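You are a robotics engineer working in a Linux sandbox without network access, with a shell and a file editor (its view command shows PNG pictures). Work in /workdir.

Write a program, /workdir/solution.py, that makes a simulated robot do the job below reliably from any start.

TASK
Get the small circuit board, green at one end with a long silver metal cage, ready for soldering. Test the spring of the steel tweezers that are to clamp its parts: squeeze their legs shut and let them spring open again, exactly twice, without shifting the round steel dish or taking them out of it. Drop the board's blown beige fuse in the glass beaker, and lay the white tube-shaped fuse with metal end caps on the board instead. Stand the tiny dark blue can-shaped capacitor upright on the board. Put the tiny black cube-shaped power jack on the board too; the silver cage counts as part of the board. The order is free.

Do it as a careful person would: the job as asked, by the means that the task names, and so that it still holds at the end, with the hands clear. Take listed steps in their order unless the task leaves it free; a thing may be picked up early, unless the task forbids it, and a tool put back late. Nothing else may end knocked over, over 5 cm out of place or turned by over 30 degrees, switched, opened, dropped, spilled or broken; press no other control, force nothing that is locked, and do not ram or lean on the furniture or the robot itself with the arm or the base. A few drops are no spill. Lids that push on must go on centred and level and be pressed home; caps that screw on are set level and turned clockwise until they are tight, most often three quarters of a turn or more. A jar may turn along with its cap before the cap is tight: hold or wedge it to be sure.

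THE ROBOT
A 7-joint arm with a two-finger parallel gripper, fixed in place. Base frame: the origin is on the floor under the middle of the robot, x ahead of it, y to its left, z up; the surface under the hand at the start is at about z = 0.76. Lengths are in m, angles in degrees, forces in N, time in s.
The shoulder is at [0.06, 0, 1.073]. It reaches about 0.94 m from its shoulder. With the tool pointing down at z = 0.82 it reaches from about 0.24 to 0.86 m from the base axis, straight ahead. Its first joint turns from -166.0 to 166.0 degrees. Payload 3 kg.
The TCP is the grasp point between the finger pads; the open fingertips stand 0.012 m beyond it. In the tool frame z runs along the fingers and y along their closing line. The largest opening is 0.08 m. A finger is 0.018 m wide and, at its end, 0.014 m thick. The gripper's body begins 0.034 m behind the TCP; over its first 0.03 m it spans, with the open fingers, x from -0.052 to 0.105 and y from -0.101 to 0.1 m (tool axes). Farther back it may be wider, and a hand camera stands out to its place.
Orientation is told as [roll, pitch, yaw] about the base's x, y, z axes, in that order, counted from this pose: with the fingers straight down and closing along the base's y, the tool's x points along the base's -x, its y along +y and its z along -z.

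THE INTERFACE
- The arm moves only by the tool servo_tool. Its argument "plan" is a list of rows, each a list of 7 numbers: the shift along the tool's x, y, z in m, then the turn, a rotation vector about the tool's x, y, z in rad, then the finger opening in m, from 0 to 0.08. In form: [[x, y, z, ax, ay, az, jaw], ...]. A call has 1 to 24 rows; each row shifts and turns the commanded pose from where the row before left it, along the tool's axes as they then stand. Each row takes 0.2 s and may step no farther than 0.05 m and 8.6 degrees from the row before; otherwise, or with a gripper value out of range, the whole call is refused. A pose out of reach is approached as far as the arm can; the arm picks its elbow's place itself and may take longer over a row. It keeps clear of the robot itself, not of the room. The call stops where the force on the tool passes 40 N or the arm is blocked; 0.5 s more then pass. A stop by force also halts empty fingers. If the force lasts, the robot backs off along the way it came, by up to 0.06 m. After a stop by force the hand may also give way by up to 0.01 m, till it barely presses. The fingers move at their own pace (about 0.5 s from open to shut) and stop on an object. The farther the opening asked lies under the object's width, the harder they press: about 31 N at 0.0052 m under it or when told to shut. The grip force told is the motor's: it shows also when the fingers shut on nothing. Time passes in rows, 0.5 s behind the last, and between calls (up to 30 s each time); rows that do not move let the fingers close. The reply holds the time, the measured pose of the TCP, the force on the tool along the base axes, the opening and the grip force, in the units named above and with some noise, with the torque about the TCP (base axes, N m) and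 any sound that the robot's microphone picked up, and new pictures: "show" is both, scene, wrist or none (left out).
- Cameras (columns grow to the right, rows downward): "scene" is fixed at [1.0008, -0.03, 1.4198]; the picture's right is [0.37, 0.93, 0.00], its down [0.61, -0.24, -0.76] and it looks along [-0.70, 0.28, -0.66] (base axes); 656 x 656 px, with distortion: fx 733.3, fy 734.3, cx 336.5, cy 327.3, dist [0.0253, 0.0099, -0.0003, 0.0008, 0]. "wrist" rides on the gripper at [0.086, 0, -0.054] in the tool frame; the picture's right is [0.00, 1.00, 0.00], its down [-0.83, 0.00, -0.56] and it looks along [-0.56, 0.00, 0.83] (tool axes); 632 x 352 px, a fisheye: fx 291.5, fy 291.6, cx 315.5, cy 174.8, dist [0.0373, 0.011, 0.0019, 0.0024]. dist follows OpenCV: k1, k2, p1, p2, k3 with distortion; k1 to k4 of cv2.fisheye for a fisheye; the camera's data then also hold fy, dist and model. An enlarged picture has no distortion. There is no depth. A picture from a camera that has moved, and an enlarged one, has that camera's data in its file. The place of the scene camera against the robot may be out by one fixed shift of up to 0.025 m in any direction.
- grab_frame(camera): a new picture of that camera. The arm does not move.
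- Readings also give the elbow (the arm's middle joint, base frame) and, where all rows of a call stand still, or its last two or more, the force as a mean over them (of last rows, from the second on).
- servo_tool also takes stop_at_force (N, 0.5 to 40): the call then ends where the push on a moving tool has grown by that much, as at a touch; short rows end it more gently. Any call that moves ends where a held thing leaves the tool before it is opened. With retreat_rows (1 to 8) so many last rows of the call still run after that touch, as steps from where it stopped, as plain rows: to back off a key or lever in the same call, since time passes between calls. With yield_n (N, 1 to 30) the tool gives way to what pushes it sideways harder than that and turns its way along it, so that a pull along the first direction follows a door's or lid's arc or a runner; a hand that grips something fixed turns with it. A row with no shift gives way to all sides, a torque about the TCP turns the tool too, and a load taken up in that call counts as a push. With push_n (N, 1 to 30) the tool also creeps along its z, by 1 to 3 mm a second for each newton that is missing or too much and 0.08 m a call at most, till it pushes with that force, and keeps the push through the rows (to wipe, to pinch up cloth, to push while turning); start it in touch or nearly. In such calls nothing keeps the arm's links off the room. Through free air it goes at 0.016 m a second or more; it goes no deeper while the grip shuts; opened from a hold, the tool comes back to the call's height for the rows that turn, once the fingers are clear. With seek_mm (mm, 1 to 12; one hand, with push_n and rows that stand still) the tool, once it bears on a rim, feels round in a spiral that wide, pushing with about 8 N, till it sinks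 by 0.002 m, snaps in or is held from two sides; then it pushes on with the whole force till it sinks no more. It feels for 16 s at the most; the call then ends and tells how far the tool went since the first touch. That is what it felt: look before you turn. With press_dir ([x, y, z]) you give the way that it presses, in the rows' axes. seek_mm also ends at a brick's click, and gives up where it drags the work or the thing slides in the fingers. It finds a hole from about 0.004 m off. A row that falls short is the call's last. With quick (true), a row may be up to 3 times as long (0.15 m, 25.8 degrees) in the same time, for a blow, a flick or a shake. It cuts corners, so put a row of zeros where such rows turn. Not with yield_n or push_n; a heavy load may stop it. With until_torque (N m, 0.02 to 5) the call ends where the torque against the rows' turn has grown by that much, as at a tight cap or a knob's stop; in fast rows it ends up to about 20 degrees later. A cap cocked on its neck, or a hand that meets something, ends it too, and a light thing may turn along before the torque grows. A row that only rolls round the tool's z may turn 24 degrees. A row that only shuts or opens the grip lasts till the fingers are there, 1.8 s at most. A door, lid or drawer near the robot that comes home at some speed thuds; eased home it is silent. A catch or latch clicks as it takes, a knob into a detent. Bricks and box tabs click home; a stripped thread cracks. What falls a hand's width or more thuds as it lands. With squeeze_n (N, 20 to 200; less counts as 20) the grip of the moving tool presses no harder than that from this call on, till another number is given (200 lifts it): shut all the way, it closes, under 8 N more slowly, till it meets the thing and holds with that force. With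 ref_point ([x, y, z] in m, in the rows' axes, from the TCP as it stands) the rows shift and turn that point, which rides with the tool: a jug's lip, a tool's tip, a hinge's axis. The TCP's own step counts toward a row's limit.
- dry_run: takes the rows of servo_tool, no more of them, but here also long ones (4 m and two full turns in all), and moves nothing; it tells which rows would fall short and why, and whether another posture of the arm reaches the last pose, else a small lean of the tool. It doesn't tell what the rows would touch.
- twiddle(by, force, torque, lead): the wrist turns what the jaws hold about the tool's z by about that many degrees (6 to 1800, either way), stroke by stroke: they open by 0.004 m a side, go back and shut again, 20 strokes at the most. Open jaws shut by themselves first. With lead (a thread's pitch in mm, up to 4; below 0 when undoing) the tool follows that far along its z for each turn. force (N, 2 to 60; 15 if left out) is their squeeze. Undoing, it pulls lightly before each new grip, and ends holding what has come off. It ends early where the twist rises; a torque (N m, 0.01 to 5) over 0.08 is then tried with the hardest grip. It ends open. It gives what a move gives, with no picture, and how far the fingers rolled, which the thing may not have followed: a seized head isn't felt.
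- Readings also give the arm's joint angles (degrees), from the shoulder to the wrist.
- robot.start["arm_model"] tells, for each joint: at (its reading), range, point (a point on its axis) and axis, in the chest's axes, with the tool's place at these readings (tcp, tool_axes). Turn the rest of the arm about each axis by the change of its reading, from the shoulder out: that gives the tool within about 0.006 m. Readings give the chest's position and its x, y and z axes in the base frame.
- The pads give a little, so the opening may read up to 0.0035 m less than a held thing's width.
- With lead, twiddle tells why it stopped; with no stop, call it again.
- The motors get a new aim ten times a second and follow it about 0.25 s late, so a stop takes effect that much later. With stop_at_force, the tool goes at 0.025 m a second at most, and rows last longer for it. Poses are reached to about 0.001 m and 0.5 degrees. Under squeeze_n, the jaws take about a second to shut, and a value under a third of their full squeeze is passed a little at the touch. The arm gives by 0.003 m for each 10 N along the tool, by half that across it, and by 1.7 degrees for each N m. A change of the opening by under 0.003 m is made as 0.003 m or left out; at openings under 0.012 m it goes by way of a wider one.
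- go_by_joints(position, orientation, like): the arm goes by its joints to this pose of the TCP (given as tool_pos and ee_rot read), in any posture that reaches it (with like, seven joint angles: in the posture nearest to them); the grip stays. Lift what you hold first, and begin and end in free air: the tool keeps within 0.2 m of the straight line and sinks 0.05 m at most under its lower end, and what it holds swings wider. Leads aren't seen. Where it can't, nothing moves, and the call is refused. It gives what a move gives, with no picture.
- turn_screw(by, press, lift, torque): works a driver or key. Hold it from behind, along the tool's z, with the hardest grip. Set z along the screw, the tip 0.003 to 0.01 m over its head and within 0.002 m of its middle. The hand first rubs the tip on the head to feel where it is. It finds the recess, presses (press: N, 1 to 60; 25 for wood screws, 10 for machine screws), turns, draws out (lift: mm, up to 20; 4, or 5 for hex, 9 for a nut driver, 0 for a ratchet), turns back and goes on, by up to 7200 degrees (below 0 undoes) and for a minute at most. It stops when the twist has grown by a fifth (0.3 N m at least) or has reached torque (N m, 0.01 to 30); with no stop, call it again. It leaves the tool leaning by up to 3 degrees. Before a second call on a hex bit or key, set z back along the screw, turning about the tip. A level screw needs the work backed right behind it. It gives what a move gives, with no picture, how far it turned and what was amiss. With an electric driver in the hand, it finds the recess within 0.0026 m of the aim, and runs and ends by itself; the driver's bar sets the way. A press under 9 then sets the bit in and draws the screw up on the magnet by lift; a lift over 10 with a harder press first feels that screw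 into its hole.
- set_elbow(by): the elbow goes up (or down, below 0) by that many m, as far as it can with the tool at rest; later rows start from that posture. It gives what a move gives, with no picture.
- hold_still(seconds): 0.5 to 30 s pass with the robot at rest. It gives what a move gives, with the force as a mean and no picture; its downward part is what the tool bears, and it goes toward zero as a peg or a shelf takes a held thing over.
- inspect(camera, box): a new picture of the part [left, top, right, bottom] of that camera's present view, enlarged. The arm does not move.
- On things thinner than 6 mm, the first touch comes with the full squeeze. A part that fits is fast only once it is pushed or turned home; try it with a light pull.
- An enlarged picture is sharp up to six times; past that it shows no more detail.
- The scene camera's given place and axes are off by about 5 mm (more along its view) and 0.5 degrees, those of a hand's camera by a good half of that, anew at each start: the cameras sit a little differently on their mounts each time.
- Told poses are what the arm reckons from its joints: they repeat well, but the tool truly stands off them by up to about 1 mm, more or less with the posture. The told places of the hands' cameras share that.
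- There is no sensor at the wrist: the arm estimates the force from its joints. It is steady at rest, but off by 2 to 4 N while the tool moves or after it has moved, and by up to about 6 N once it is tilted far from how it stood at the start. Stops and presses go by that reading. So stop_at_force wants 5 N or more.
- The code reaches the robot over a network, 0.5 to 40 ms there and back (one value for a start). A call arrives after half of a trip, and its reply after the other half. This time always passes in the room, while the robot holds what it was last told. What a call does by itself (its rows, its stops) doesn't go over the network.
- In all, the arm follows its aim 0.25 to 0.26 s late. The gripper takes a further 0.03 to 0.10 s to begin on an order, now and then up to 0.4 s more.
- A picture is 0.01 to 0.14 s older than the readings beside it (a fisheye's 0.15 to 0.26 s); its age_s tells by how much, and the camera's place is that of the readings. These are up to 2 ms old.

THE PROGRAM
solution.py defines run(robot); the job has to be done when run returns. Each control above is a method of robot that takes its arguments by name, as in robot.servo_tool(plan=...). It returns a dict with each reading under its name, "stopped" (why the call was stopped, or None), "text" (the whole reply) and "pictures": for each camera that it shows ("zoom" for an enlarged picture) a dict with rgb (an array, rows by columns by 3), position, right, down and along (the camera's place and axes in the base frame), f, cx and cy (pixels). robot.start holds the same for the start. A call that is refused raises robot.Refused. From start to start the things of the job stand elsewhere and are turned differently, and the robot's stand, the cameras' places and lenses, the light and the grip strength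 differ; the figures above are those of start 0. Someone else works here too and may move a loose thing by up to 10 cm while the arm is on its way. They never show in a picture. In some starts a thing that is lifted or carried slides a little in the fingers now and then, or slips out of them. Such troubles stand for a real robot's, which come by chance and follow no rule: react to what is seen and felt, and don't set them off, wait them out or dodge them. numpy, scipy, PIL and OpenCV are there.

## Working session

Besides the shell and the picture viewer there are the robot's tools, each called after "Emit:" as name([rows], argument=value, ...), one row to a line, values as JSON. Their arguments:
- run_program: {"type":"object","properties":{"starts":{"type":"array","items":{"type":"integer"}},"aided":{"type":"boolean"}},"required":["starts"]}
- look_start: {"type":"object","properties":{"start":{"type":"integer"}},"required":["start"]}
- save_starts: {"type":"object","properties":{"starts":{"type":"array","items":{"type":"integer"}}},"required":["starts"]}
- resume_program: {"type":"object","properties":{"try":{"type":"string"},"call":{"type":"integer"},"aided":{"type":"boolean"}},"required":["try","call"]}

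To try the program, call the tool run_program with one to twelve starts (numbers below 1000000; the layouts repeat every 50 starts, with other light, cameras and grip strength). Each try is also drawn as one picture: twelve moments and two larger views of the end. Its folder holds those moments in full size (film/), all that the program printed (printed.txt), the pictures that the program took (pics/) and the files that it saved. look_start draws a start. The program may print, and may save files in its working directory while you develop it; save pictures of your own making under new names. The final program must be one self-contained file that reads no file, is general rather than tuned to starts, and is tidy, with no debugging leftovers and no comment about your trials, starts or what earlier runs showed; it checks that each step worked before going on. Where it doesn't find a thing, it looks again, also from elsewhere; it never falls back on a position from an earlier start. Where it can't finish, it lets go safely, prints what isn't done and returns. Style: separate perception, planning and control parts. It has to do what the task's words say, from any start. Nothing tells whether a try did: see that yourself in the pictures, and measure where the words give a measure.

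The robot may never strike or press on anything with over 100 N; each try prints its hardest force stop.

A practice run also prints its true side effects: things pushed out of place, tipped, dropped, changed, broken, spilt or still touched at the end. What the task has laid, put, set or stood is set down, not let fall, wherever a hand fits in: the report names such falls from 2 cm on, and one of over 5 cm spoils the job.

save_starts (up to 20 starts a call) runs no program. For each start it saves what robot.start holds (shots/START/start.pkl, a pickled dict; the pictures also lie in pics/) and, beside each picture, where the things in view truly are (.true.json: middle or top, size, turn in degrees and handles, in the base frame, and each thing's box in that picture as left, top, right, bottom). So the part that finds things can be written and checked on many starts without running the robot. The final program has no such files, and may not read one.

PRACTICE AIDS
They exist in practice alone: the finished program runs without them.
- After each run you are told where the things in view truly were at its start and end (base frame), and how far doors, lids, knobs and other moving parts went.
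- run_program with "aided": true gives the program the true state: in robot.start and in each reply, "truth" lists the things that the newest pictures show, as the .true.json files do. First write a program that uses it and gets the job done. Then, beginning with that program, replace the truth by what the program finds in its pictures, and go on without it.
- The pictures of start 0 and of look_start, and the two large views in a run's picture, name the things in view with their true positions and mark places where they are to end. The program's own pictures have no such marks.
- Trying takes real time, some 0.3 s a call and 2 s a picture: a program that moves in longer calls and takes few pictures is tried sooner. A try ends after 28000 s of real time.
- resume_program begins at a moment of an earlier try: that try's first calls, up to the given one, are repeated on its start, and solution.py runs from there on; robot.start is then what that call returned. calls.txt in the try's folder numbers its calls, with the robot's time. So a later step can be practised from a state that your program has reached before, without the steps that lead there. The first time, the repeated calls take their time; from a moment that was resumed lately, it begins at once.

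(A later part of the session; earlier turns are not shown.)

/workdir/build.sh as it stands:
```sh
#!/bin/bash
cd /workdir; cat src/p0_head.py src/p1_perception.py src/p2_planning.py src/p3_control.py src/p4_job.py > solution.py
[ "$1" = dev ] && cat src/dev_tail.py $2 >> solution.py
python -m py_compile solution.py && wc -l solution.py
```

Emit:
run_program(starts=[29,30,31,32,33,34,35,36,37,38,39])

```text
start 29: the program ran to its end; ended at 610 s after 306 calls; force stops 0; side effects: none; picture: runs/030_start29/film.png
truly, at the start (base frame, m): tweezers leg middle [0.702, 0.068, 0.778], turned to -0.0 degrees (shut 0.0, open 5.0); beige ceramic fuse middle [0.489, 0.317, 0.769], turned -45.0 degrees; small glass beaker middle [0.472, 0.153, 0.788], turned 137.0 degrees; blue capacitor middle [0.801, 0.223, 0.77], turned 36.0 degrees; card slot board middle [0.503, 0.303, 0.763], turned -45.0 degrees; white ceramic fuse middle [0.506, 0.381, 0.763], turned 166.0 degrees; spare power jack middle [0.475, 0.054, 0.765], turned 132.0 degrees; coin cell middle [0.474, 0.445, 0.762], turned -45.0 degrees; spare processor chip middle [0.489, 0.494, 0.762], turned -39.0 degrees; blue penlight cell middle [0.545, 0.431, 0.767], turned 35.0 degrees
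truly, at the end (base frame, m): tweezers leg middle [0.702, 0.069, 0.778], turned to -0.0 degrees (shut 0.0, open 5.0); beige ceramic fuse middle [0.473, 0.153, 0.772], turned 15.0 degrees; small glass beaker middle [0.472, 0.153, 0.788], turned 137.0 degrees; blue capacitor middle [0.5, 0.303, 0.776], turned -9.0 degrees; card slot board middle [0.502, 0.304, 0.763], turned -45.0 degrees; white ceramic fuse middle [0.484, 0.317, 0.769], turned -135.0 degrees; spare power jack middle [0.465, 0.337, 0.771], turned 60.0 degrees; coin cell middle [0.474, 0.445, 0.762], turned -45.0 degrees; blue penlight cell middle [0.545, 0.431, 0.767], turned 35.0 degrees; grey penlight cell middle [0.595, 0.381, 0.767], turned 49.0 degrees; spare processor chip middle [0.489, 0.494, 0.762], turned -39.0 degrees
truly, parts that move: tweezers leg turns from 0 (shut) to 5 (open) degrees: -0 at the start, -0 to 5.3 on the way, -0 at the end; multimeter dial turns from 0 (shut) to 144 (open) degrees: 0 at the start, 0 to 0 on the way, 0 at the end; brush slider slides from 0 (shut) to 19 (open) mm: 0 at the start, 0 to 0 on the way, 0 at the end; solder station heat knob turns from 0 (shut) to 180 (open) degrees: 0 at the start, 0 to 0 on the way, 0 at the end; supply volts knob turns from 0 (shut) to 270 (open) degrees: 0 at the start, 0 to 0 on the way, 0 at the end; supply current limit knob turns from 0 (shut) to 270 (open) degrees: 0 at the start, 0 to 0 on the way, 0 at the end; supply power switch turns from 0 (shut) to 40 (open) degrees: -0 at the start, -0 to -0 on the way, -0 at the end; top left parts cabinet drawer slides from 0 (shut) to 125 (open) mm: 0 at the start, 0 to 0 on the way, 0 at the end
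The board is ready for soldering.

start 30: the program ran to its end; ended at 645 s after 309 calls; force stops 0; side effects: none; picture: runs/030_start30/film.png
truly, at the start (base frame, m): tweezers leg middle [0.534, 0.236, 0.778], turned to -0.0 degrees (shut 0.0, open 5.0); beige ceramic fuse middle [0.321, 0.485, 0.769], turned -45.0 degrees; small glass beaker middle [0.293, 0.373, 0.788], turned 135.0 degrees; blue capacitor middle [0.648, 0.306, 0.77], turned -13.0 degrees; card slot board middle [0.335, 0.471, 0.763], turned -45.0 degrees; white ceramic fuse middle [0.698, 0.363, 0.763], turned -15.0 degrees; spare power jack middle [0.322, 0.329, 0.765], turned -175.0 degrees; steel tweezers middle [0.54, 0.239, 0.778], turned -47.0 degrees; steel parts dish middle [0.547, 0.231, 0.781], turned -45.0 degrees
truly, at the end (base frame, m): tweezers leg middle [0.534, 0.236, 0.778], turned to -0.0 degrees (shut 0.0, open 5.0); beige ceramic fuse middle [0.29, 0.376, 0.772], turned -136.0 degrees; small glass beaker middle [0.293, 0.373, 0.788], turned 135.0 degrees; blue capacitor middle [0.333, 0.469, 0.776], turned 68.0 degrees; card slot board middle [0.335, 0.471, 0.763], turned -45.0 degrees; white ceramic fuse middle [0.317, 0.485, 0.769], turned 31.0 degrees; spare power jack middle [0.3, 0.501, 0.771], turned -150.0 degrees; steel tweezers middle [0.539, 0.239, 0.778], turned -48.0 degrees; steel parts dish middle [0.547, 0.231, 0.781], turned -45.0 degrees; power resistor middle [0.597, 0.379, 0.765], turned -35.0 degrees
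truly, parts that move: tweezers leg turns from 0 (shut) to 5 (open) degrees: -0 at the start, -0 to 5.3 on the way, -0 at the end; multimeter dial turns from 0 (shut) to 144 (open) degrees: 0 at the start, 0 to 0 on the way, 0 at the end; supply volts knob turns from 0 (shut) to 270 (open) degrees: 0 at the start, 0 to 0 on the way, 0 at the end; solder station heat knob turns from 0 (shut) to 180 (open) degrees: 0 at the start, 0 to 0 on the way, 0 at the end; supply current limit knob turns from 0 (shut) to 270 (open) degrees: 0 at the start, 0 to 0 on the way, 0 at the end; supply power switch turns from 0 (shut) to 40 (open) degrees: -0 at the start, -0 to -0 on the way, -0 at the end
The board is ready for soldering.

start 31: the program ran to its end; ended at 664 s after 327 calls; force stops 0; side effects: none; picture: runs/030_start31/film.png
truly, at the start (base frame, m): tweezers leg middle [0.66, 0.04, 0.778], turned to -0.0 degrees (shut 0.0, open 5.0); beige ceramic fuse middle [0.447, 0.289, 0.769], turned -45.0 degrees; small glass beaker middle [0.417, 0.218, 0.788], turned 46.0 degrees; blue capacitor middle [0.518, 0.357, 0.77], turned 45.0 degrees; card slot board middle [0.461, 0.275, 0.763], turned -45.0 degrees; white ceramic fuse middle [0.64, 0.384, 0.763], turned 120.0 degrees; spare power jack middle [0.395, 0.043, 0.765], turned 173.0 degrees; coin cell middle [0.433, 0.416, 0.762], turned -45.0 degrees; spare processor chip middle [0.447, 0.465, 0.762], turned -39.0 degrees; blue penlight cell middle [0.503, 0.402, 0.767], turned 35.0 degrees; black test probe middle [0.273, 0.64, 0.765], turned -136.0 degrees
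truly, at the end (base frame, m): tweezers leg middle [0.66, 0.04, 0.778], turned to -0.0 degrees (shut 0.0, open 5.0); beige ceramic fuse middle [0.418, 0.222, 0.772], turned -147.0 degrees; small glass beaker middle [0.417, 0.218, 0.788], turned 46.0 degrees; blue capacitor middle [0.467, 0.272, 0.776], turned -122.0 degrees; card slot board middle [0.463, 0.279, 0.763], turned -46.0 degrees; white ceramic fuse middle [0.443, 0.292, 0.769], turned 44.0 degrees; spare power jack middle [0.427, 0.312, 0.771], turned -61.0 degrees; coin cell middle [0.433, 0.416, 0.762], turned -45.0 degrees; spare processor chip middle [0.447, 0.465, 0.762], turned -39.0 degrees; blue penlight cell middle [0.503, 0.402, 0.767], turned 35.0 degrees; grey penlight cell middle [0.553, 0.353, 0.767], turned 49.0 degrees
truly, parts that move: tweezers leg turns from 0 (shut) to 5 (open) degrees: -0 at the start, -0 to 5.3 on the way, -0 at the end; multimeter dial turns from 0 (shut) to 144 (open) degrees: 0 at the start, 0 to 0 on the way, 0 at the end; brush slider slides from 0 (shut) to 19 (open) mm: 0 at the start, 0 to 0 on the way, 0 at the end; solder station heat knob turns from 0 (shut) to 180 (open) degrees: 0 at the start, 0 to 0 on the way, 0 at the end; supply volts knob turns from 0 (shut) to 270 (open) degrees: 0 at the start, 0 to 0 on the way, 0 at the end; supply current limit knob turns from 0 (shut) to 270 (open) degrees: 0 at the start, 0 to 0 on the way, 0 at the end; supply power switch turns from 0 (shut) to 40 (open) degrees: -0 at the start, -0 to -0 on the way, -0 at the end
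Lost sight of the board; looking again.
The board is ready for soldering.

start 32: the program ran to its end; ended at 631 s after 306 calls; force stops 0; side effects: none; picture: runs/030_start32/film.png
truly, at the start (base frame, m): tweezers leg middle [0.671, 0.099, 0.778], turned to -0.0 degrees (shut 0.0, open 5.0); beige ceramic fuse middle [0.458, 0.348, 0.769], turned -45.0 degrees; small glass beaker middle [0.188, 0.39, 0.788], turned 28.0 degrees; blue capacitor middle [0.828, 0.241, 0.77], turned 25.0 degrees; card slot board middle [0.472, 0.334, 0.763], turned -45.0 degrees; white ceramic fuse middle [0.788, 0.25, 0.763], turned 158.0 degrees; spare power jack middle [0.424, 0.177, 0.765], turned 50.0 degrees; coin cell middle [0.444, 0.475, 0.762], turned -45.0 degrees; blue penlight cell middle [0.515, 0.461, 0.767], turned 35.0 degrees; grey penlight cell middle [0.564, 0.412, 0.767], turned 49.0 degrees; spare processor chip middle [0.458, 0.525, 0.762], turned -39.0 degrees; soldering iron cord middle [0.564, 0.564, 0.766]; supply volts knob middle [0.727, 0.437, 0.826], turned to 0.0 degrees (shut 0.0, open 270.0); steel tweezers middle [0.677, 0.101, 0.778], turned -47.0 degrees; supply power switch middle [0.715, 0.443, 0.784], turned to -0.0 degrees (shut 0.0, open 40.0)
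truly, at the end (base frame, m): tweezers leg middle [0.671, 0.099, 0.778], turned to -0.0 degrees (shut 0.0, open 5.0); small glass beaker middle [0.188, 0.39, 0.788], turned 28.0 degrees; blue capacitor middle [0.471, 0.331, 0.776], turned -5.0 degrees; card slot board middle [0.472, 0.334, 0.763], turned -45.0 degrees; white ceramic fuse middle [0.454, 0.347, 0.769], turned -135.0 degrees; spare power jack middle [0.436, 0.366, 0.771], turned 60.0 degrees; coin cell middle [0.444, 0.475, 0.762], turned -45.0 degrees; grey penlight cell middle [0.564, 0.412, 0.767], turned 49.0 degrees; blue penlight cell middle [0.515, 0.461, 0.767], turned 35.0 degrees; spare processor chip middle [0.458, 0.525, 0.762], turned -39.0 degrees
truly, parts that move: tweezers leg turns from 0 (shut) to 5 (open) degrees: -0 at the start, -0 to 5.3 on the way, -0 at the end; supply volts knob turns from 0 (shut) to 270 (open) degrees: 0 at the start, 0 to 0 on the way, 0 at the end; supply power switch turns from 0 (shut) to 40 (open) degrees: -0 at the start, -0 to -0 on the way, -0 at the end; multimeter dial turns from 0 (shut) to 144 (open) degrees: 0 at the start, 0 to 0 on the way, 0 at the end; brush slider slides from 0 (shut) to 19 (open) mm: 0 at the start, 0 to 0 on the way, 0 at the end; solder station heat knob turns from 0 (shut) to 180 (open) degrees: 0 at the start, 0 to 0 on the way, 0 at the end; supply current limit knob turns from 0 (shut) to 270 (open) degrees: 0 at the start, 0 to 0 on the way, 0 at the end; top left parts cabinet drawer slides from 0 (shut) to 125 (open) mm: 0 at the start, 0 to 0 on the way, 0 at the end
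The board is ready for soldering.

start 33: the program ran to its end; ended at 769 s after 386 calls; force stops 0; side effects: none; picture: runs/030_start33/film.png
truly, at the start (base frame, m): tweezers leg middle [0.594, 0.105, 0.778], turned to -0.0 degrees (shut 0.0, open 5.0); beige ceramic fuse middle [0.381, 0.354, 0.769], turned -45.0 degrees; small glass beaker middle [0.219, 0.441, 0.788], turned -179.0 degrees; blue capacitor middle [0.741, 0.091, 0.77], turned 99.0 degrees; card slot board middle [0.395, 0.34, 0.763], turned -45.0 degrees; white ceramic fuse middle [0.58, 0.29, 0.763], turned 168.0 degrees; spare power jack middle [0.29, 0.19, 0.765], turned 154.0 degrees; coin cell middle [0.367, 0.482, 0.762], turned -45.0 degrees; blue penlight cell middle [0.438, 0.468, 0.767], turned 35.0 degrees; spare processor chip middle [0.381, 0.531, 0.762], turned -39.0 degrees; grey penlight cell middle [0.487, 0.418, 0.767], turned 49.0 degrees; soldering iron cord middle [0.528, 0.529, 0.766]; black test probe middle [0.238, 0.675, 0.765], turned -136.0 degrees
truly, at the end (base frame, m): tweezers leg middle [0.593, 0.105, 0.778], turned to -0.0 degrees (shut 0.0, open 5.0); small glass beaker middle [0.219, 0.441, 0.788], turned -179.0 degrees; blue capacitor middle [0.399, 0.334, 0.776], turned -110.0 degrees; card slot board middle [0.396, 0.341, 0.763], turned -45.0 degrees; white ceramic fuse middle [0.376, 0.355, 0.769], turned -135.0 degrees; spare power jack middle [0.359, 0.37, 0.771], turned -24.0 degrees; grey penlight cell middle [0.487, 0.418, 0.767], turned 49.0 degrees; blue penlight cell middle [0.438, 0.468, 0.767], turned 35.0 degrees; steel tweezers middle [0.599, 0.107, 0.778], turned -48.0 degrees; coin cell middle [0.367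, 0.482, 0.762], turned -45.0 degrees; steel parts dish middle [0.607, 0.1, 0.781], turned -45.0 degrees; supply volts knob middle [0.691, 0.402, 0.826], turned to 0.0 degrees (shut 0.0, open 270.0); power resistor middle [0.657, 0.248, 0.765], turned -35.0 degrees
truly, parts that move: tweezers leg turns from 0 (shut) to 5 (open) degrees: -0 at the start, -0 to 5.3 on the way, -0 at the end; multimeter dial turns from 0 (shut) to 144 (open) degrees: 0 at the start, 0 to 0 on the way, 0 at the end; solder station heat knob turns from 0 (shut) to 180 (open) degrees: 0 at the start, 0 to 0 on the way, 0 at the end; supply volts knob turns from 0 (shut) to 270 (open) degrees: 0 at the start, 0 to 0 on the way, 0 at the end; supply current limit knob turns from 0 (shut) to 270 (open) degrees: 0 at the start, 0 to 0 on the way, 0 at the end; supply power switch turns from 0 (shut) to 40 (open) degrees: -0 at the start, -0 to -0 on the way, -0 at the end; middle left parts cabinet drawer slides from 0 (shut) to 125 (open) mm: 0 at the start, 0 to 0 on the way, 0 at the end; top left parts cabinet drawer slides from 0 (shut) to 125 (open) mm: 0 at the start, 0 to 0 on the way, 0 at the end
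Trouble in move_part: stopped in row 5: the held thing left the tool; the commanded pose is now the measured one
Trouble in move_part: stopped in row 14: the held thing left the tool; the commanded pose is now the measured one
Lost sight of the capacitor; looking again.
The board is ready for soldering.

start 34: the program ran to its end; ended at 699 s after 348 calls; force stops 1, the hardest at 40 N; side effects: none; picture: runs/030_start34/film.png
truly, at the start (base frame, m): tweezers leg middle [0.484, 0.215, 0.778], turned to -0.0 degrees (shut 0.0, open 5.0); beige ceramic fuse middle [0.272, 0.464, 0.769], turned -45.0 degrees; small glass beaker middle [0.286, 0.316, 0.788], turned 134.0 degrees; blue capacitor middle [0.598, 0.322, 0.77], turned -36.0 degrees; card slot board middle [0.286, 0.45, 0.763], turned -45.0 degrees; white ceramic fuse middle [0.399, 0.426, 0.763], turned -28.0 degrees; spare power jack middle [0.438, 0.289, 0.765], turned 161.0 degrees; steel parts dish middle [0.498, 0.209, 0.781], turned -45.0 degrees; steel tweezers middle [0.49, 0.217, 0.778], turned -47.0 degrees
truly, at the end (base frame, m): tweezers leg middle [0.484, 0.215, 0.778], turned to -0.0 degrees (shut 0.0, open 5.0); beige ceramic fuse middle [0.279, 0.323, 0.772], turned -135.0 degrees; small glass beaker middle [0.286, 0.316, 0.788], turned 134.0 degrees; blue capacitor middle [0.285, 0.447, 0.776], turned 60.0 degrees; card slot board middle [0.286, 0.45, 0.763], turned -45.0 degrees; white ceramic fuse middle [0.267, 0.464, 0.769], turned 45.0 degrees; spare power jack middle [0.25, 0.481, 0.771], turned -60.0 degrees; steel tweezers middle [0.49, 0.217, 0.778], turned -48.0 degrees; steel parts dish middle [0.498, 0.209, 0.781], turned -46.0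 degrees; power resistor middle [0.547, 0.358, 0.765], turned -35.0 degrees
truly, parts that move: tweezers leg turns from 0 (shut) to 5 (open) degrees: -0 at the start, -0 to 5.3 on the way, -0 at the end; solder station heat knob turns from 0 (shut) to 180 (open) degrees: 0 at the start, 0 to 0 on the way, 0 at the end; supply volts knob turns from 0 (shut) to 270 (open) degrees: 0 at the start, 0 to 0 on the way, 0 at the end; supply current limit knob turns from 0 (shut) to 270 (open) degrees: 0 at the start, 0 to 0 on the way, 0 at the end; supply power switch turns from 0 (shut) to 40 (open) degrees: -0 at the start, -0 to -0 on the way, -0 at the end; top left parts cabinet drawer slides from 0 (shut) to 125 (open) mm: 0 at the start, 0 to 0 on the way, 0 at the end
Trouble in move_part: stopped in row 5: the held thing left the tool; the commanded pose is now the measured one
The board is ready for soldering.

start 35: the program ran to its end; ended at 685 s after 317 calls; force stops 0; side effects: none; picture: runs/030_start35/film.png
truly, at the start (base frame, m): tweezers leg middle [0.591, 0.109, 0.778], turned to -0.0 degrees (shut 0.0, open 5.0); beige ceramic fuse middle [0.378, 0.358, 0.769], turned -45.0 degrees; small glass beaker middle [0.33, 0.455, 0.788], turned -124.0 degrees; blue capacitor middle [0.596, 0.244, 0.77], turned 37.0 degrees; card slot board middle [0.392, 0.344, 0.763], turned -45.0 degrees; white ceramic fuse middle [0.663, 0.39, 0.763], turned -31.0 degrees; spare power jack middle [0.535, 0.201, 0.765], turned -37.0 degrees; steel tweezers middle [0.596, 0.111, 0.778], turned -47.0 degrees; steel parts dish middle [0.604, 0.103, 0.781], turned -45.0 degrees; power resistor middle [0.653, 0.252, 0.765], turned -35.0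 degrees
truly, at the end (base frame, m): tweezers leg middle [0.591, 0.109, 0.778], turned to -0.0 degrees (shut 0.0, open 5.0); small glass beaker middle [0.33, 0.455, 0.788], turned -124.0 degrees; blue capacitor middle [0.391, 0.34, 0.776], turned 109.0 degrees; card slot board middle [0.391, 0.343, 0.763], turned -45.0 degrees; white ceramic fuse middle [0.372, 0.356, 0.769], turned 180.0 degrees; spare power jack middle [0.356, 0.373, 0.771], turned 90.0 degrees; steel tweezers middle [0.596, 0.111, 0.778], turned -48.0 degrees; steel parts dish middle [0.604, 0.103, 0.781], turned -46.0 degrees
truly, parts that move: tweezers leg turns from 0 (shut) to 5 (open) degrees: -0 at the start, -0 to 5.3 on the way, -0 at the end; solder station heat knob turns from 0 (shut) to 180 (open) degrees: 0 at the start, 0 to 0 on the way, 0 at the end; supply volts knob turns from 0 (shut) to 270 (open) degrees: 0 at the start, 0 to 0 on the way, 0 at the end; supply current limit knob turns from 0 (shut) to 270 (open) degrees: 0 at the start, 0 to 0 on the way, 0 at the end; supply power switch turns from 0 (shut) to 40 (open) degrees: -0 at the start, -0 to -0 on the way, -0 at the end
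The board is ready for soldering.

start 36: the program ran to its end; ended at 616 s after 305 calls; force stops 0; side effects: none; picture: runs/030_start36/film.png
truly, at the start (base frame, m): tweezers leg middle [0.61, 0.134, 0.778], turned to -0.0 degrees (shut 0.0, open 5.0); beige ceramic fuse middle [0.397, 0.383, 0.769], turned -45.0 degrees; small glass beaker middle [0.277, 0.325, 0.788], turned 65.0 degrees; blue capacitor middle [0.677, 0.335, 0.77], turned 112.0 degrees; card slot board middle [0.411, 0.369, 0.763], turned -45.0 degrees; white ceramic fuse middle [0.544, 0.391, 0.763], turned -176.0 degrees; spare power jack middle [0.613, 0.287, 0.765], turned -133.0 degrees; grey penlight cell middle [0.503, 0.447, 0.767], turned 49.0 degrees; blue penlight cell middle [0.454, 0.497, 0.767], turned 35.0 degrees; coin cell middle [0.383, 0.511, 0.762], turned -45.0 degrees; steel tweezers middle [0.616, 0.137, 0.778], turned -47.0 degrees; spare processor chip middle [0.397, 0.56, 0.762], turned -39.0 degrees; steel parts dish middle [0.624, 0.129, 0.781], turned -45.0 degrees; power resistor middle [0.673, 0.277, 0.765], turned -35.0 degrees
truly, at the end (base frame, m): tweezers leg middle [0.61, 0.135, 0.778], turned to -0.0 degrees (shut 0.0, open 5.0); beige ceramic fuse middle [0.276, 0.325, 0.772], turned 44.0 degrees; small glass beaker middle [0.277, 0.325, 0.788], turned 65.0 degrees; blue capacitor middle [0.41, 0.367, 0.776], turned 54.0 degrees; card slot board middle [0.411, 0.369, 0.763], turned -45.0 degrees; white ceramic fuse middle [0.393, 0.382, 0.769], turned -135.0 degrees; spare power jack middle [0.376, 0.401, 0.771], turned -104.0 degrees; coin cell middle [0.383, 0.511, 0.762], turned -45.0 degrees; blue penlight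 cell middle [0.454, 0.497, 0.767], turned 35.0 degrees; grey penlight cell middle [0.503, 0.447, 0.767], turned 49.0 degrees; spare processor chip middle [0.397, 0.56, 0.762], turned -39.0 degrees
truly, parts that move: tweezers leg turns from 0 (shut) to 5 (open) degrees: -0 at the start, -0 to 5.3 on the way, -0 at the end; multimeter dial turns from 0 (shut) to 144 (open) degrees: 0 at the start, 0 to 0 on the way, 0 at the end; brush slider slides from 0 (shut) to 19 (open) mm: 0 at the start, 0 to 0 on the way, 0 at the end; solder station heat knob turns from 0 (shut) to 180 (open) degrees: 0 at the start, 0 to 0 on the way, 0 at the end; supply volts knob turns from 0 (shut) to 270 (open) degrees: 0 at the start, 0 to 0 on the way, 0 at the end; supply current limit knob turns from 0 (shut) to 270 (open) degrees: 0 at the start, 0 to 0 on the way, 0 at the end; supply power switch turns from 0 (shut) to 40 (open) degrees: -0 at the start, -0 to -0 on the way, -0 at the end
The board is ready for soldering.

start 37: the program ran to its end; ended at 632 s after 313 calls; force stops 0; side effects: none; picture: runs/030_start37/film.png
truly, at the start (base frame, m): tweezers leg middle [0.504, 0.099, 0.778], turned to -0.0 degrees (shut 0.0, open 5.0); beige ceramic fuse middle [0.291, 0.348, 0.769], turned -45.0 degrees; small glass beaker middle [0.139, 0.363, 0.788], turned 73.0 degrees; blue capacitor middle [0.518, 0.278, 0.77], turned -46.0 degrees; card slot board middle [0.305, 0.334, 0.763], turned -45.0 degrees; white ceramic fuse middle [0.509, 0.355, 0.763], turned -150.0 degrees; spare power jack middle [0.38, 0.286, 0.765], turned -111.0 degrees; steel tweezers middle [0.51, 0.101, 0.778], turned -47.0 degrees; steel parts dish middle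 [0.518, 0.093, 0.781], turned -45.0 degrees; power resistor middle [0.567, 0.242, 0.765], turned -35.0 degrees
truly, at the end (base frame, m): tweezers leg middle [0.504, 0.099, 0.778], turned to -0.0 degrees (shut 0.0, open 5.0); beige ceramic fuse middle [0.139, 0.364, 0.772], turned -105.0 degrees; small glass beaker middle [0.139, 0.363, 0.788], turned 73.0 degrees; blue capacitor middle [0.304, 0.33, 0.776], turned 44.0 degrees; card slot board middle [0.306, 0.334, 0.763], turned -45.0 degrees; white ceramic fuse middle [0.287, 0.348, 0.769], turned -135.0 degrees; spare power jack middle [0.269, 0.365, 0.771], turned 30.0 degrees; steel tweezers middle [0.51, 0.101, 0.778], turned -48.0 degrees; steel parts dish middle [0.518, 0.094, 0.781], turned -46.0 degrees; power resistor middle [0.567, 0.242, 0.765], turned -35.0 degrees
truly, parts that move: tweezers leg turns from 0 (shut) to 5 (open) degrees: -0 at the start, -0 to 5.3 on the way, -0 at the end; solder station heat knob turns from 0 (shut) to 180 (open) degrees: 0 at the start, 0 to 0 on the way, 0 at the end; supply volts knob turns from 0 (shut) to 270 (open) degrees: 0 at the start, 0 to 0 on the way, 0 at the end; supply current limit knob turns from 0 (shut) to 270 (open) degrees: 0 at the start, 0 to 0 on the way, 0 at the end; supply power switch turns from 0 (shut) to 40 (open) degrees: -0 at the start, -0 to -0 on the way, -0 at the end; top left parts cabinet drawer slides from 0 (shut) to 125 (open) mm: 0 at the start, 0 to 0 on the way, 0 at the end; multimeter dial turns from 0 (shut) to 144 (open) degrees: 0 at the start, 0 to 0 on the way, 0 at the end
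The board is ready for soldering.

start 38: the program ran to its end; ended at 638 s after 308 calls; force stops 0; side effects: none; picture: runs/030_start38/film.png
truly, at the start (base frame, m): tweezers leg middle [0.624, 0.146, 0.778], turned to -0.0 degrees (shut 0.0, open 5.0); beige ceramic fuse middle [0.411, 0.395, 0.769], turned -45.0 degrees; small glass beaker middle [0.345, 0.311, 0.788], turned -49.0 degrees; blue capacitor middle [0.457, 0.454, 0.77], turned 138.0 degrees; card slot board middle [0.426, 0.381, 0.763], turned -45.0 degrees; white ceramic fuse middle [0.765, 0.231, 0.763], turned 73.0 degrees; spare power jack middle [0.591, 0.256, 0.765], turned 147.0 degrees; steel tweezers middle [0.63, 0.148, 0.778], turned -47.0 degrees; steel parts dish middle [0.638, 0.14, 0.781], turned -45.0 degrees; power resistor middle [0.687, 0.289, 0.765], turned -35.0 degrees; grey penlight cell middle [0.518, 0.459, 0.767], turned 49.0 degrees; blue penlight cell middle [0.468, 0.508, 0.767], turned 35.0 degrees; supply volts knob middle [0.727, 0.437, 0.826], turned to 0.0 degrees (shut 0.0, open 270.0); supply current limit knob middle [0.766, 0.398, 0.826], turned to 0.0 degrees (shut 0.0, open 270.0); coin cell middle [0.397, 0.522, 0.762], turned -45.0 degrees; supply power switch middle [0.714, 0.443, 0.784], turned to -0.0 degrees (shut 0.0, open 40.0)
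truly, at the end (base frame, m): tweezers leg middle [0.624, 0.146, 0.778], turned to -0.0 degrees (shut 0.0, open 5.0); beige ceramic fuse middle [0.345, 0.311, 0.772], turned -135.0 degrees; small glass beaker middle [0.345, 0.311, 0.788], turned -49.0 degrees; blue capacitor middle [0.428, 0.376, 0.776], turned -174.0 degrees; card slot board middle [0.426, 0.381, 0.763], turned -45.0 degrees; white ceramic fuse middle [0.407, 0.395, 0.769], turned 15.0 degrees; spare power jack middle [0.391, 0.413, 0.771], turned -75.0 degrees; grey penlight cell middle [0.518, 0.459, 0.767], turned 49.0 degrees; blue penlight cell middle [0.468, 0.508, 0.767], turned 35.0 degrees; coin cell middle [0.397, 0.522, 0.762], turned -45.0 degrees
truly, parts that move: tweezers leg turns from 0 (shut) to 5 (open) degrees: -0 at the start, -0 to 5.3 on the way, -0 at the end; supply volts knob turns from 0 (shut) to 270 (open) degrees: 0 at the start, 0 to 0 on the way, 0 at the end; supply current limit knob turns from 0 (shut) to 270 (open) degrees: 0 at the start, 0 to 0 on the way, 0 at the end; supply power switch turns from 0 (shut) to 40 (open) degrees: -0 at the start, -0 to -0 on the way, -0 at the end; multimeter dial turns from 0 (shut) to 144 (open) degrees: 0 at the start, 0 to 0 on the way, 0 at the end; brush slider slides from 0 (shut) to 19 (open) mm: 0 at the start, 0 to 0 on the way, 0 at the end; solder station heat knob turns from 0 (shut) to 180 (open) degrees: 0 at the start, 0 to 0 on the way, 0 at the end; top left parts cabinet drawer slides from 0 (shut) to 125 (open) mm: 0 at the start, 0 to 0 on the way, 0 at the end
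The board is ready for soldering.

start 39: the program ran to its end; ended at 694 s after 340 calls; force stops 0; side effects: none; picture: runs/030_start39/film.png
truly, at the start (base frame, m): tweezers leg middle [0.587, 0.183, 0.778], turned to -0.0 degrees (shut 0.0, open 5.0); beige ceramic fuse middle [0.374, 0.432, 0.769], turned -45.0 degrees; small glass beaker middle [0.263, 0.308, 0.788], turned 38.0 degrees; blue capacitor middle [0.76, 0.185, 0.77], turned -166.0 degrees; card slot board middle [0.388, 0.418, 0.763], turned -45.0 degrees; white ceramic fuse middle [0.706, 0.372, 0.763], turned -85.0 degrees; spare power jack middle [0.488, 0.204, 0.765], turned -122.0 degrees; red test lead plug middle [0.047, 0.648, 0.794], turned -46.0 degrees; black test lead middle [0.131, 0.639, 0.767]
truly, at the end (base frame, m): tweezers leg middle [0.587, 0.184, 0.778], turned to -0.0 degrees (shut 0.0, open 5.0); beige ceramic fuse middle [0.264, 0.308, 0.772], turned -136.0 degrees; small glass beaker middle [0.263, 0.308, 0.788], turned 38.0 degrees; blue capacitor middle [0.389, 0.414, 0.776], turned -61.0 degrees; card slot board middle [0.389, 0.418, 0.763], turned -45.0 degrees; white ceramic fuse middle [0.37, 0.432, 0.769], turned -135.0 degrees; spare power jack middle [0.354, 0.449, 0.771], turned 30.0 degrees; grey penlight cell middle [0.48, 0.496, 0.767], turned 49.0 degrees; blue penlight cell middle [0.431, 0.545, 0.767], turned 35.0 degrees; coin cell middle [0.36, 0.559, 0.762], turned -45.0 degrees
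truly, parts that move: tweezers leg turns from 0 (shut) to 5 (open) degrees: -0 at the start, -0 to 5.3 on the way, -0 at the end; multimeter dial turns from 0 (shut) to 144 (open) degrees: 0 at the start, 0 to 0 on the way, 0 at the end; brush slider slides from 0 (shut) to 19 (open) mm: 0 at the start, 0 to 0 on the way, 0 at the end; solder station heat knob turns from 0 (shut) to 180 (open) degrees: 0 at the start, 0 to 0 on the way, 0 at the end; supply volts knob turns from 0 (shut) to 270 (open) degrees: 0 at the start, 0 to 0 on the way, 0 at the end; supply current limit knob turns from 0 (shut) to 270 (open) degrees: 0 at the start, 0 to 0 on the way, 0 at the end; supply power switch turns from 0 (shut) to 40 (open) degrees: -0 at the start, -0 to -0 on the way, -0 at the end
Lost sight of the white fuse; looking again.
The board is ready for soldering.
```

```bash
cd /workdir; cat > t27.py <<'E'
import sys,glob,os,cv2,numpy as np
rows=[]
for run in sys.argv[1:]:
    P=sorted(glob.glob(f'runs/{run}/pics/*zoom*.png'),key=lambda p:int(os.path.basename(p).split('_')[0]))
    tiles=[cv2.resize(cv2.imread(p),(230,230),interpolation=cv2.INTER_AREA) for p in (P[-8],P[-4])]
    cv2.putText(tiles[0],run.split('start')[1],(5,20),0,0.7,(0,0,255),2);rows.append(np.vstack(tiles))
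while len(rows)%6: rows.append(rows[0]*0)
cv2.imwrite('v/a.png',np.vstack([np.hstack(rows[i:i+6]) for i in range(0,len(rows),6)]))
E
python t27.py $(cd runs; ls -d 030_*); grep -n -i "stop\|passed" runs/030_start34/calls.txt | head; sed -n 1,3p runs/030_start34/calls.txt | cut -c1-250
```

```text
1 0.8 s servo_tool
2 4.9 s servo_tool
3 5.0 s inspect
```

View /workdir/v/a.png

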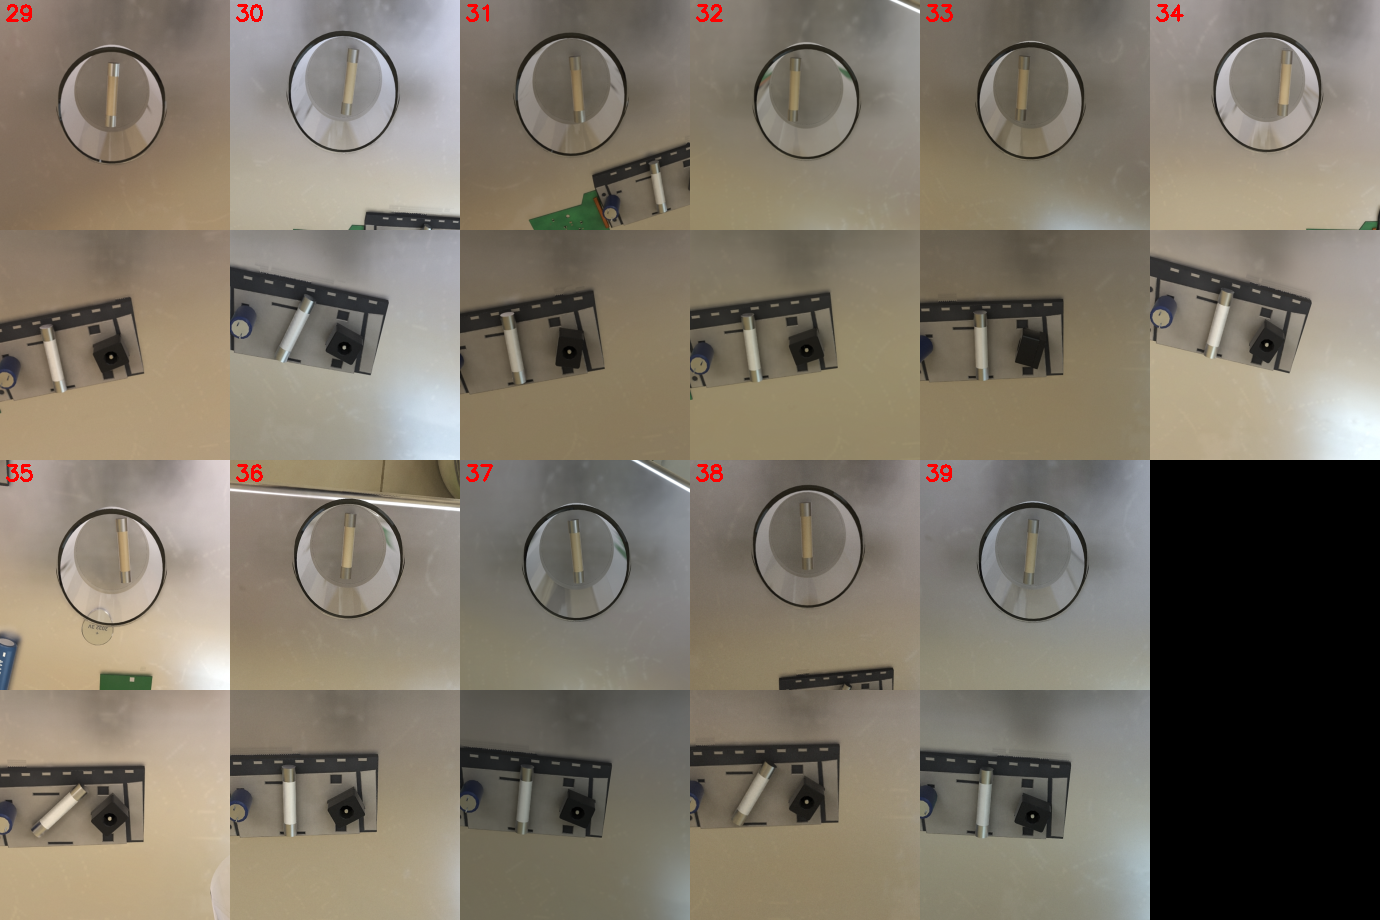

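```bash
cd /workdir; cp solution.py final_v4.py; ./build.sh dev
```

```text
1749 solution.py
```

Emit:
run_program(starts=[34,31,33])

```text
start 34: the program ran to its end; ended at 608 s after 313 calls; force stops 0; side effects: none; picture: runs/031_start34/film.png
truly, at the start (base frame, m): tweezers leg middle [0.484, 0.215, 0.778], turned to -0.0 degrees (shut 0.0, open 5.0); beige ceramic fuse middle [0.272, 0.464, 0.769], turned -45.0 degrees; small glass beaker middle [0.286, 0.316, 0.788], turned 134.0 degrees; blue capacitor middle [0.598, 0.322, 0.77], turned -36.0 degrees; card slot board middle [0.286, 0.45, 0.763], turned -45.0 degrees; white ceramic fuse middle [0.399, 0.426, 0.763], turned -28.0 degrees; spare power jack middle [0.438, 0.289, 0.765], turned 161.0 degrees; steel parts dish middle [0.498, 0.209, 0.781], turned -45.0 degrees; steel tweezers middle [0.49, 0.217, 0.778], turned -47.0 degrees
truly, at the end (base frame, m): tweezers leg middle [0.484, 0.215, 0.778], turned to -0.0 degrees (shut 0.0, open 5.0); beige ceramic fuse middle [0.286, 0.316, 0.772], turned -135.0 degrees; small glass beaker middle [0.286, 0.316, 0.788], turned 134.0 degrees; blue capacitor middle [0.286, 0.445, 0.776], turned 60.0 degrees; card slot board middle [0.286, 0.449, 0.763], turned -45.0 degrees; white ceramic fuse middle [0.267, 0.462, 0.769], turned 45.0 degrees; spare power jack middle [0.248, 0.482, 0.771], turned -75.0 degrees; steel tweezers middle [0.49, 0.217, 0.778], turned -48.0 degrees; steel parts dish middle [0.498, 0.21, 0.781], turned -46.0 degrees; power resistor middle [0.547, 0.358, 0.765], turned -35.0 degrees
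truly, parts that move: tweezers leg turns from 0 (shut) to 5 (open) degrees: -0 at the start, -0 to 5.3 on the way, -0 at the end; solder station heat knob turns from 0 (shut) to 180 (open) degrees: 0 at the start, 0 to 0 on the way, 0 at the end; supply volts knob turns from 0 (shut) to 270 (open) degrees: 0 at the start, 0 to 0 on the way, 0 at the end; supply current limit knob turns from 0 (shut) to 270 (open) degrees: 0 at the start, 0 to 0 on the way, 0 at the end; supply power switch turns from 0 (shut) to 40 (open) degrees: -0 at the start, -0 to -0 on the way, -0 at the end; top left parts cabinet drawer slides from 0 (shut) to 125 (open) mm: 0 at the start, 0 to 0 on the way, 0 at the end
The board is ready for soldering.

start 31: the program ran to its end; ended at 663 s after 342 calls; force stops 0; side effects: none; picture: runs/031_start31/film.png
truly, at the start (base frame, m): tweezers leg middle [0.66, 0.04, 0.778], turned to -0.0 degrees (shut 0.0, open 5.0); beige ceramic fuse middle [0.447, 0.289, 0.769], turned -45.0 degrees; small glass beaker middle [0.417, 0.218, 0.788], turned 46.0 degrees; blue capacitor middle [0.518, 0.357, 0.77], turned 45.0 degrees; card slot board middle [0.461, 0.275, 0.763], turned -45.0 degrees; white ceramic fuse middle [0.64, 0.384, 0.763], turned 120.0 degrees; spare power jack middle [0.395, 0.043, 0.765], turned 173.0 degrees; coin cell middle [0.433, 0.416, 0.762], turned -45.0 degrees; spare processor chip middle [0.447, 0.465, 0.762], turned -39.0 degrees; blue penlight cell middle [0.503, 0.402, 0.767], turned 35.0 degrees; black test probe middle [0.273, 0.64, 0.765], turned -136.0 degrees
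truly, at the end (base frame, m): tweezers leg middle [0.66, 0.04, 0.778], turned to -0.0 degrees (shut 0.0, open 5.0); beige ceramic fuse middle [0.417, 0.22, 0.772], turned -147.0 degrees; small glass beaker middle [0.417, 0.218, 0.788], turned 46.0 degrees; blue capacitor middle [0.469, 0.272, 0.776], turned 135.0 degrees; card slot board middle [0.461, 0.275, 0.763], turned -45.0 degrees; white ceramic fuse middle [0.442, 0.29, 0.769], turned 30.0 degrees; spare power jack middle [0.425, 0.306, 0.771], turned -60.0 degrees; coin cell middle [0.433, 0.416, 0.762], turned -45.0 degrees; spare processor chip middle [0.447, 0.465, 0.762], turned -39.0 degrees; blue penlight cell middle [0.503, 0.402, 0.767], turned 35.0 degrees; grey penlight cell middle [0.553, 0.353, 0.767], turned 49.0 degrees
truly, parts that move: tweezers leg turns from 0 (shut) to 5 (open) degrees: -0 at the start, -0 to 5.3 on the way, -0 at the end; multimeter dial turns from 0 (shut) to 144 (open) degrees: 0 at the start, 0 to 0 on the way, 0 at the end; brush slider slides from 0 (shut) to 19 (open) mm: 0 at the start, 0 to 0 on the way, 0 at the end; solder station heat knob turns from 0 (shut) to 180 (open) degrees: 0 at the start, 0 to 0 on the way, 0 at the end; supply volts knob turns from 0 (shut) to 270 (open) degrees: 0 at the start, 0 to 0 on the way, 0 at the end; supply current limit knob turns from 0 (shut) to 270 (open) degrees: 0 at the start, 0 to 0 on the way, 0 at the end; supply power switch turns from 0 (shut) to 40 (open) degrees: -0 at the start, -0 to -0 on the way, -0 at the end
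Lost sight of the white fuse; looking again.
The board is ready for soldering.

start 33: the program ran to its end; ended at 877 s after 500 calls; force stops 0; side effects: none; picture: runs/031_start33/film.png
truly, at the start (base frame, m): tweezers leg middle [0.594, 0.105, 0.778], turned to -0.0 degrees (shut 0.0, open 5.0); beige ceramic fuse middle [0.381, 0.354, 0.769], turned -45.0 degrees; small glass beaker middle [0.219, 0.441, 0.788], turned -179.0 degrees; blue capacitor middle [0.741, 0.091, 0.77], turned 99.0 degrees; card slot board middle [0.395, 0.34, 0.763], turned -45.0 degrees; white ceramic fuse middle [0.58, 0.29, 0.763], turned 168.0 degrees; spare power jack middle [0.29, 0.19, 0.765], turned 154.0 degrees; coin cell middle [0.367, 0.482, 0.762], turned -45.0 degrees; blue penlight cell middle [0.438, 0.468, 0.767], turned 35.0 degrees; spare processor chip middle [0.381, 0.531, 0.762], turned -39.0 degrees; grey penlight cell middle [0.487, 0.418, 0.767], turned 49.0 degrees; soldering iron cord middle [0.528, 0.529, 0.766]; black test probe middle [0.238, 0.675, 0.765], turned -136.0 degrees
truly, at the end (base frame, m): tweezers leg middle [0.594, 0.105, 0.778], turned to -0.0 degrees (shut 0.0, open 5.0); small glass beaker middle [0.219, 0.441, 0.788], turned -179.0 degrees; blue capacitor middle [0.394, 0.338, 0.776], turned -102.0 degrees; card slot board middle [0.396, 0.341, 0.763], turned -45.0 degrees; white ceramic fuse middle [0.377, 0.353, 0.769], turned -135.0 degrees; spare power jack middle [0.359, 0.373, 0.773], turned 15.0 degrees; grey penlight cell middle [0.487, 0.418, 0.767], turned 49.0 degrees; blue penlight cell middle [0.438, 0.468, 0.767], turned 35.0 degrees; steel tweezers middle [0.599, 0.108, 0.778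], turned -48.0 degrees; coin cell middle [0.367, 0.482, 0.762], turned -45.0 degrees; steel parts dish middle [0.607, 0.1, 0.781], turned -45.0 degrees; supply volts knob middle [0.691, 0.402, 0.826], turned to 0.0 degrees (shut 0.0, open 270.0); power resistor middle [0.657, 0.248, 0.765], turned -35.0 degrees
truly, parts that move: tweezers leg turns from 0 (shut) to 5 (open) degrees: -0 at the start, -0 to 5.3 on the way, -0 at the end; multimeter dial turns from 0 (shut) to 144 (open) degrees: 0 at the start, 0 to 0 on the way, 0 at the end; solder station heat knob turns from 0 (shut) to 180 (open) degrees: 0 at the start, 0 to 0 on the way, 0 at the end; supply volts knob turns from 0 (shut) to 270 (open) degrees: 0 at the start, 0 to 0 on the way, 0 at the end; supply current limit knob turns from 0 (shut) to 270 (open) degrees: 0 at the start, 0 to 0 on the way, 0 at the end; supply power switch turns from 0 (shut) to 40 (open) degrees: -0 at the start, -0 to -0 on the way, -0 at the end; middle left parts cabinet drawer slides from 0 (shut) to 125 (open) mm: 0 at the start, 0 to 0 on the way, 0 at the end; top left parts cabinet drawer slides from 0 (shut) to 125 (open) mm: 0 at the start, 0 to 0 on the way, 0 at the end
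Lost sight of the power jack; looking again.
Trouble in move_part: stopped in row 5: the held thing left the tool; the commanded pose is now the measured one
Trouble in move_part: stopped in row 13: the held thing left the tool; the commanded pose is now the measured one
Lost sight of the capacitor; looking again.
Trouble in move_part: stopped in row 11: the held thing left the tool; the commanded pose is now the measured one
The board is ready for soldering.
```

```bash
cd /workdir; wc -l solution.py final_v4.py; md5sum final_v4.py; ls runs/030_start34 runs/030_start34/film; awk '$4!="inspect" && $4!="grab_frame"' runs/030_start34/calls.txt | awk '{d=$2-p; p=$2; printf "%s:%s:%.1f ", $1, substr($4,1,3), d}' | fold -w 200 | sed -n 1,30p
```

```text
  1749 solution.py
  1685 final_v4.py
  3434 total
210e171a66741b0383ef7bb239e77ce1  final_v4.py
runs/030_start34:
calls.txt
film
film.png
pics
printed.txt
solution.py

runs/030_start34/film:
00_0s.png
01_23s.png
02_91s.png
03_113s.png
04_161s.png
05_197s.png
06_277s.png
07_339s.png
08_423s.png
09_497s.png
10_623s.png
11_699s.png
1:ser:0.8 2:ser:4.1 4:ser:3.4 6:ser:3.4 8:ser:3.4 10:ser:3.8 12:ser:3.9 14:ser:3.8 16:ser:3.8 18:ser:3.8 20:ser:35.5 21:ser:2.5 24:ser:2.3 27:ser:3.8 30:ser:2.5 33:ser:10.3 34:ser:2.2 36:ser:4.6 39:se
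r:4.6 42:ser:5.1 45:ser:4.6 48:ser:1.1 49:ser:17.0 50:ser:3.8 53:ser:2.2 56:ser:3.3 59:ser:2.4 62:ser:10.6 65:ser:2.3 68:ser:6.2 71:ser:2.4 74:dry:12.3 75:ser:0.9 76:ser:4.4 78:ser:3.4 80:ser:2.8 81:s
er:2.8 82:ser:0.9 83:hol:1.1 84:ser:0.9 85:hol:1.5 86:ser:1.0 87:hol:1.0 88:ser:1.0 89:hol:1.5 90:ser:2.6 92:ser:3.6 93:go_:1.8 94:ser:3.9 97:ser:2.3 100:ser:4.0 103:ser:2.4 106:ser:21.8 109:ser:2.2 1
12:ser:2.6 115:ser:2.5 118:ser:10.0 121:ser:2.2 124:ser:4.5 127:ser:2.5 130:dry:8.9 131:ser:0.7 132:ser:5.0 134:ser:3.2 136:ser:3.0 137:ser:2.5 138:ser:1.0 139:ser:1.5 140:dry:0.1 141:ser:4.9 143:ser:
3.5 145:ser:3.0 147:ser:2.7 148:ser:0.9 149:ser:1.6 150:ser:1.1 151:ser:2.2 153:ser:4.6 155:ser:21.0 158:ser:2.2 161:ser:3.3 164:ser:2.4 167:dry:9.8 168:ser:1.3 169:ser:4.9 171:ser:3.2 173:ser:3.0 174
:ser:2.6 175:ser:0.9 176:ser:1.6 177:dry:0.1 178:ser:4.6 180:ser:3.2 182:ser:3.0 184:ser:3.3 185:ser:0.8 186:ser:0.7 187:ser:1.6 188:ser:0.9 189:ser:2.7 191:ser:4.6 193:ser:16.5 196:ser:2.3 199:ser:3.
8 202:ser:2.5 205:dry:7.7 206:ser:1.0 207:ser:4.5 209:ser:3.4 211:ser:3.1 212:ser:2.8 213:ser:0.9 214:ser:1.5 215:dry:0.2 216:ser:1.4 217:ser:0.9 218:ser:2.0 219:ser:3.7 222:ser:2.2 224:ser:2.6 226:se
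r:2.4 228:ser:6.0 231:ser:2.2 234:ser:3.5 237:ser:2.4 240:dry:8.2 241:ser:0.7 242:ser:5.2 244:ser:3.2 246:ser:2.8 247:ser:2.5 248:ser:0.8 249:ser:1.7 250:dry:0.2 251:ser:5.3 252:ser:2.6 254:ser:3.4 25
6:ser:2.8 258:ser:2.8 259:ser:0.7 260:ser:1.0 261:ser:1.3 262:ser:1.1 263:ser:5.0 264:go_:5.3 265:ser:4.6 267:ser:4.2 269:ser:13.9 272:ser:2.2 275:ser:2.5 278:ser:2.5 281:dry:6.1 282:ser:0.7 283:ser:2
.8 285:ser:3.4 287:ser:3.0 288:ser:2.5 289:ser:1.0 290:ser:1.5 291:dry:0.2 292:ser:4.9 294:ser:3.3 296:ser:3.1 298:ser:3.2 299:ser:1.0 300:ser:0.9 301:ser:1.6 302:ser:1.1 303:ser:4.4 305:ser:4.2 307:s
er:6.3 310:ser:2.3 313:ser:2.5 316:ser:2.4 319:ser:10.5 322:ser:2.2 325:ser:3.5 328:ser:2.5 331:ser:10.6 333:ser:4.2 335:ser:5.2 337:ser:4.2 339:ser:5.4 341:ser:4.2 343:ser:5.7 345:ser:4.2 347:ser:7.2
 348:ser:0.9 
```

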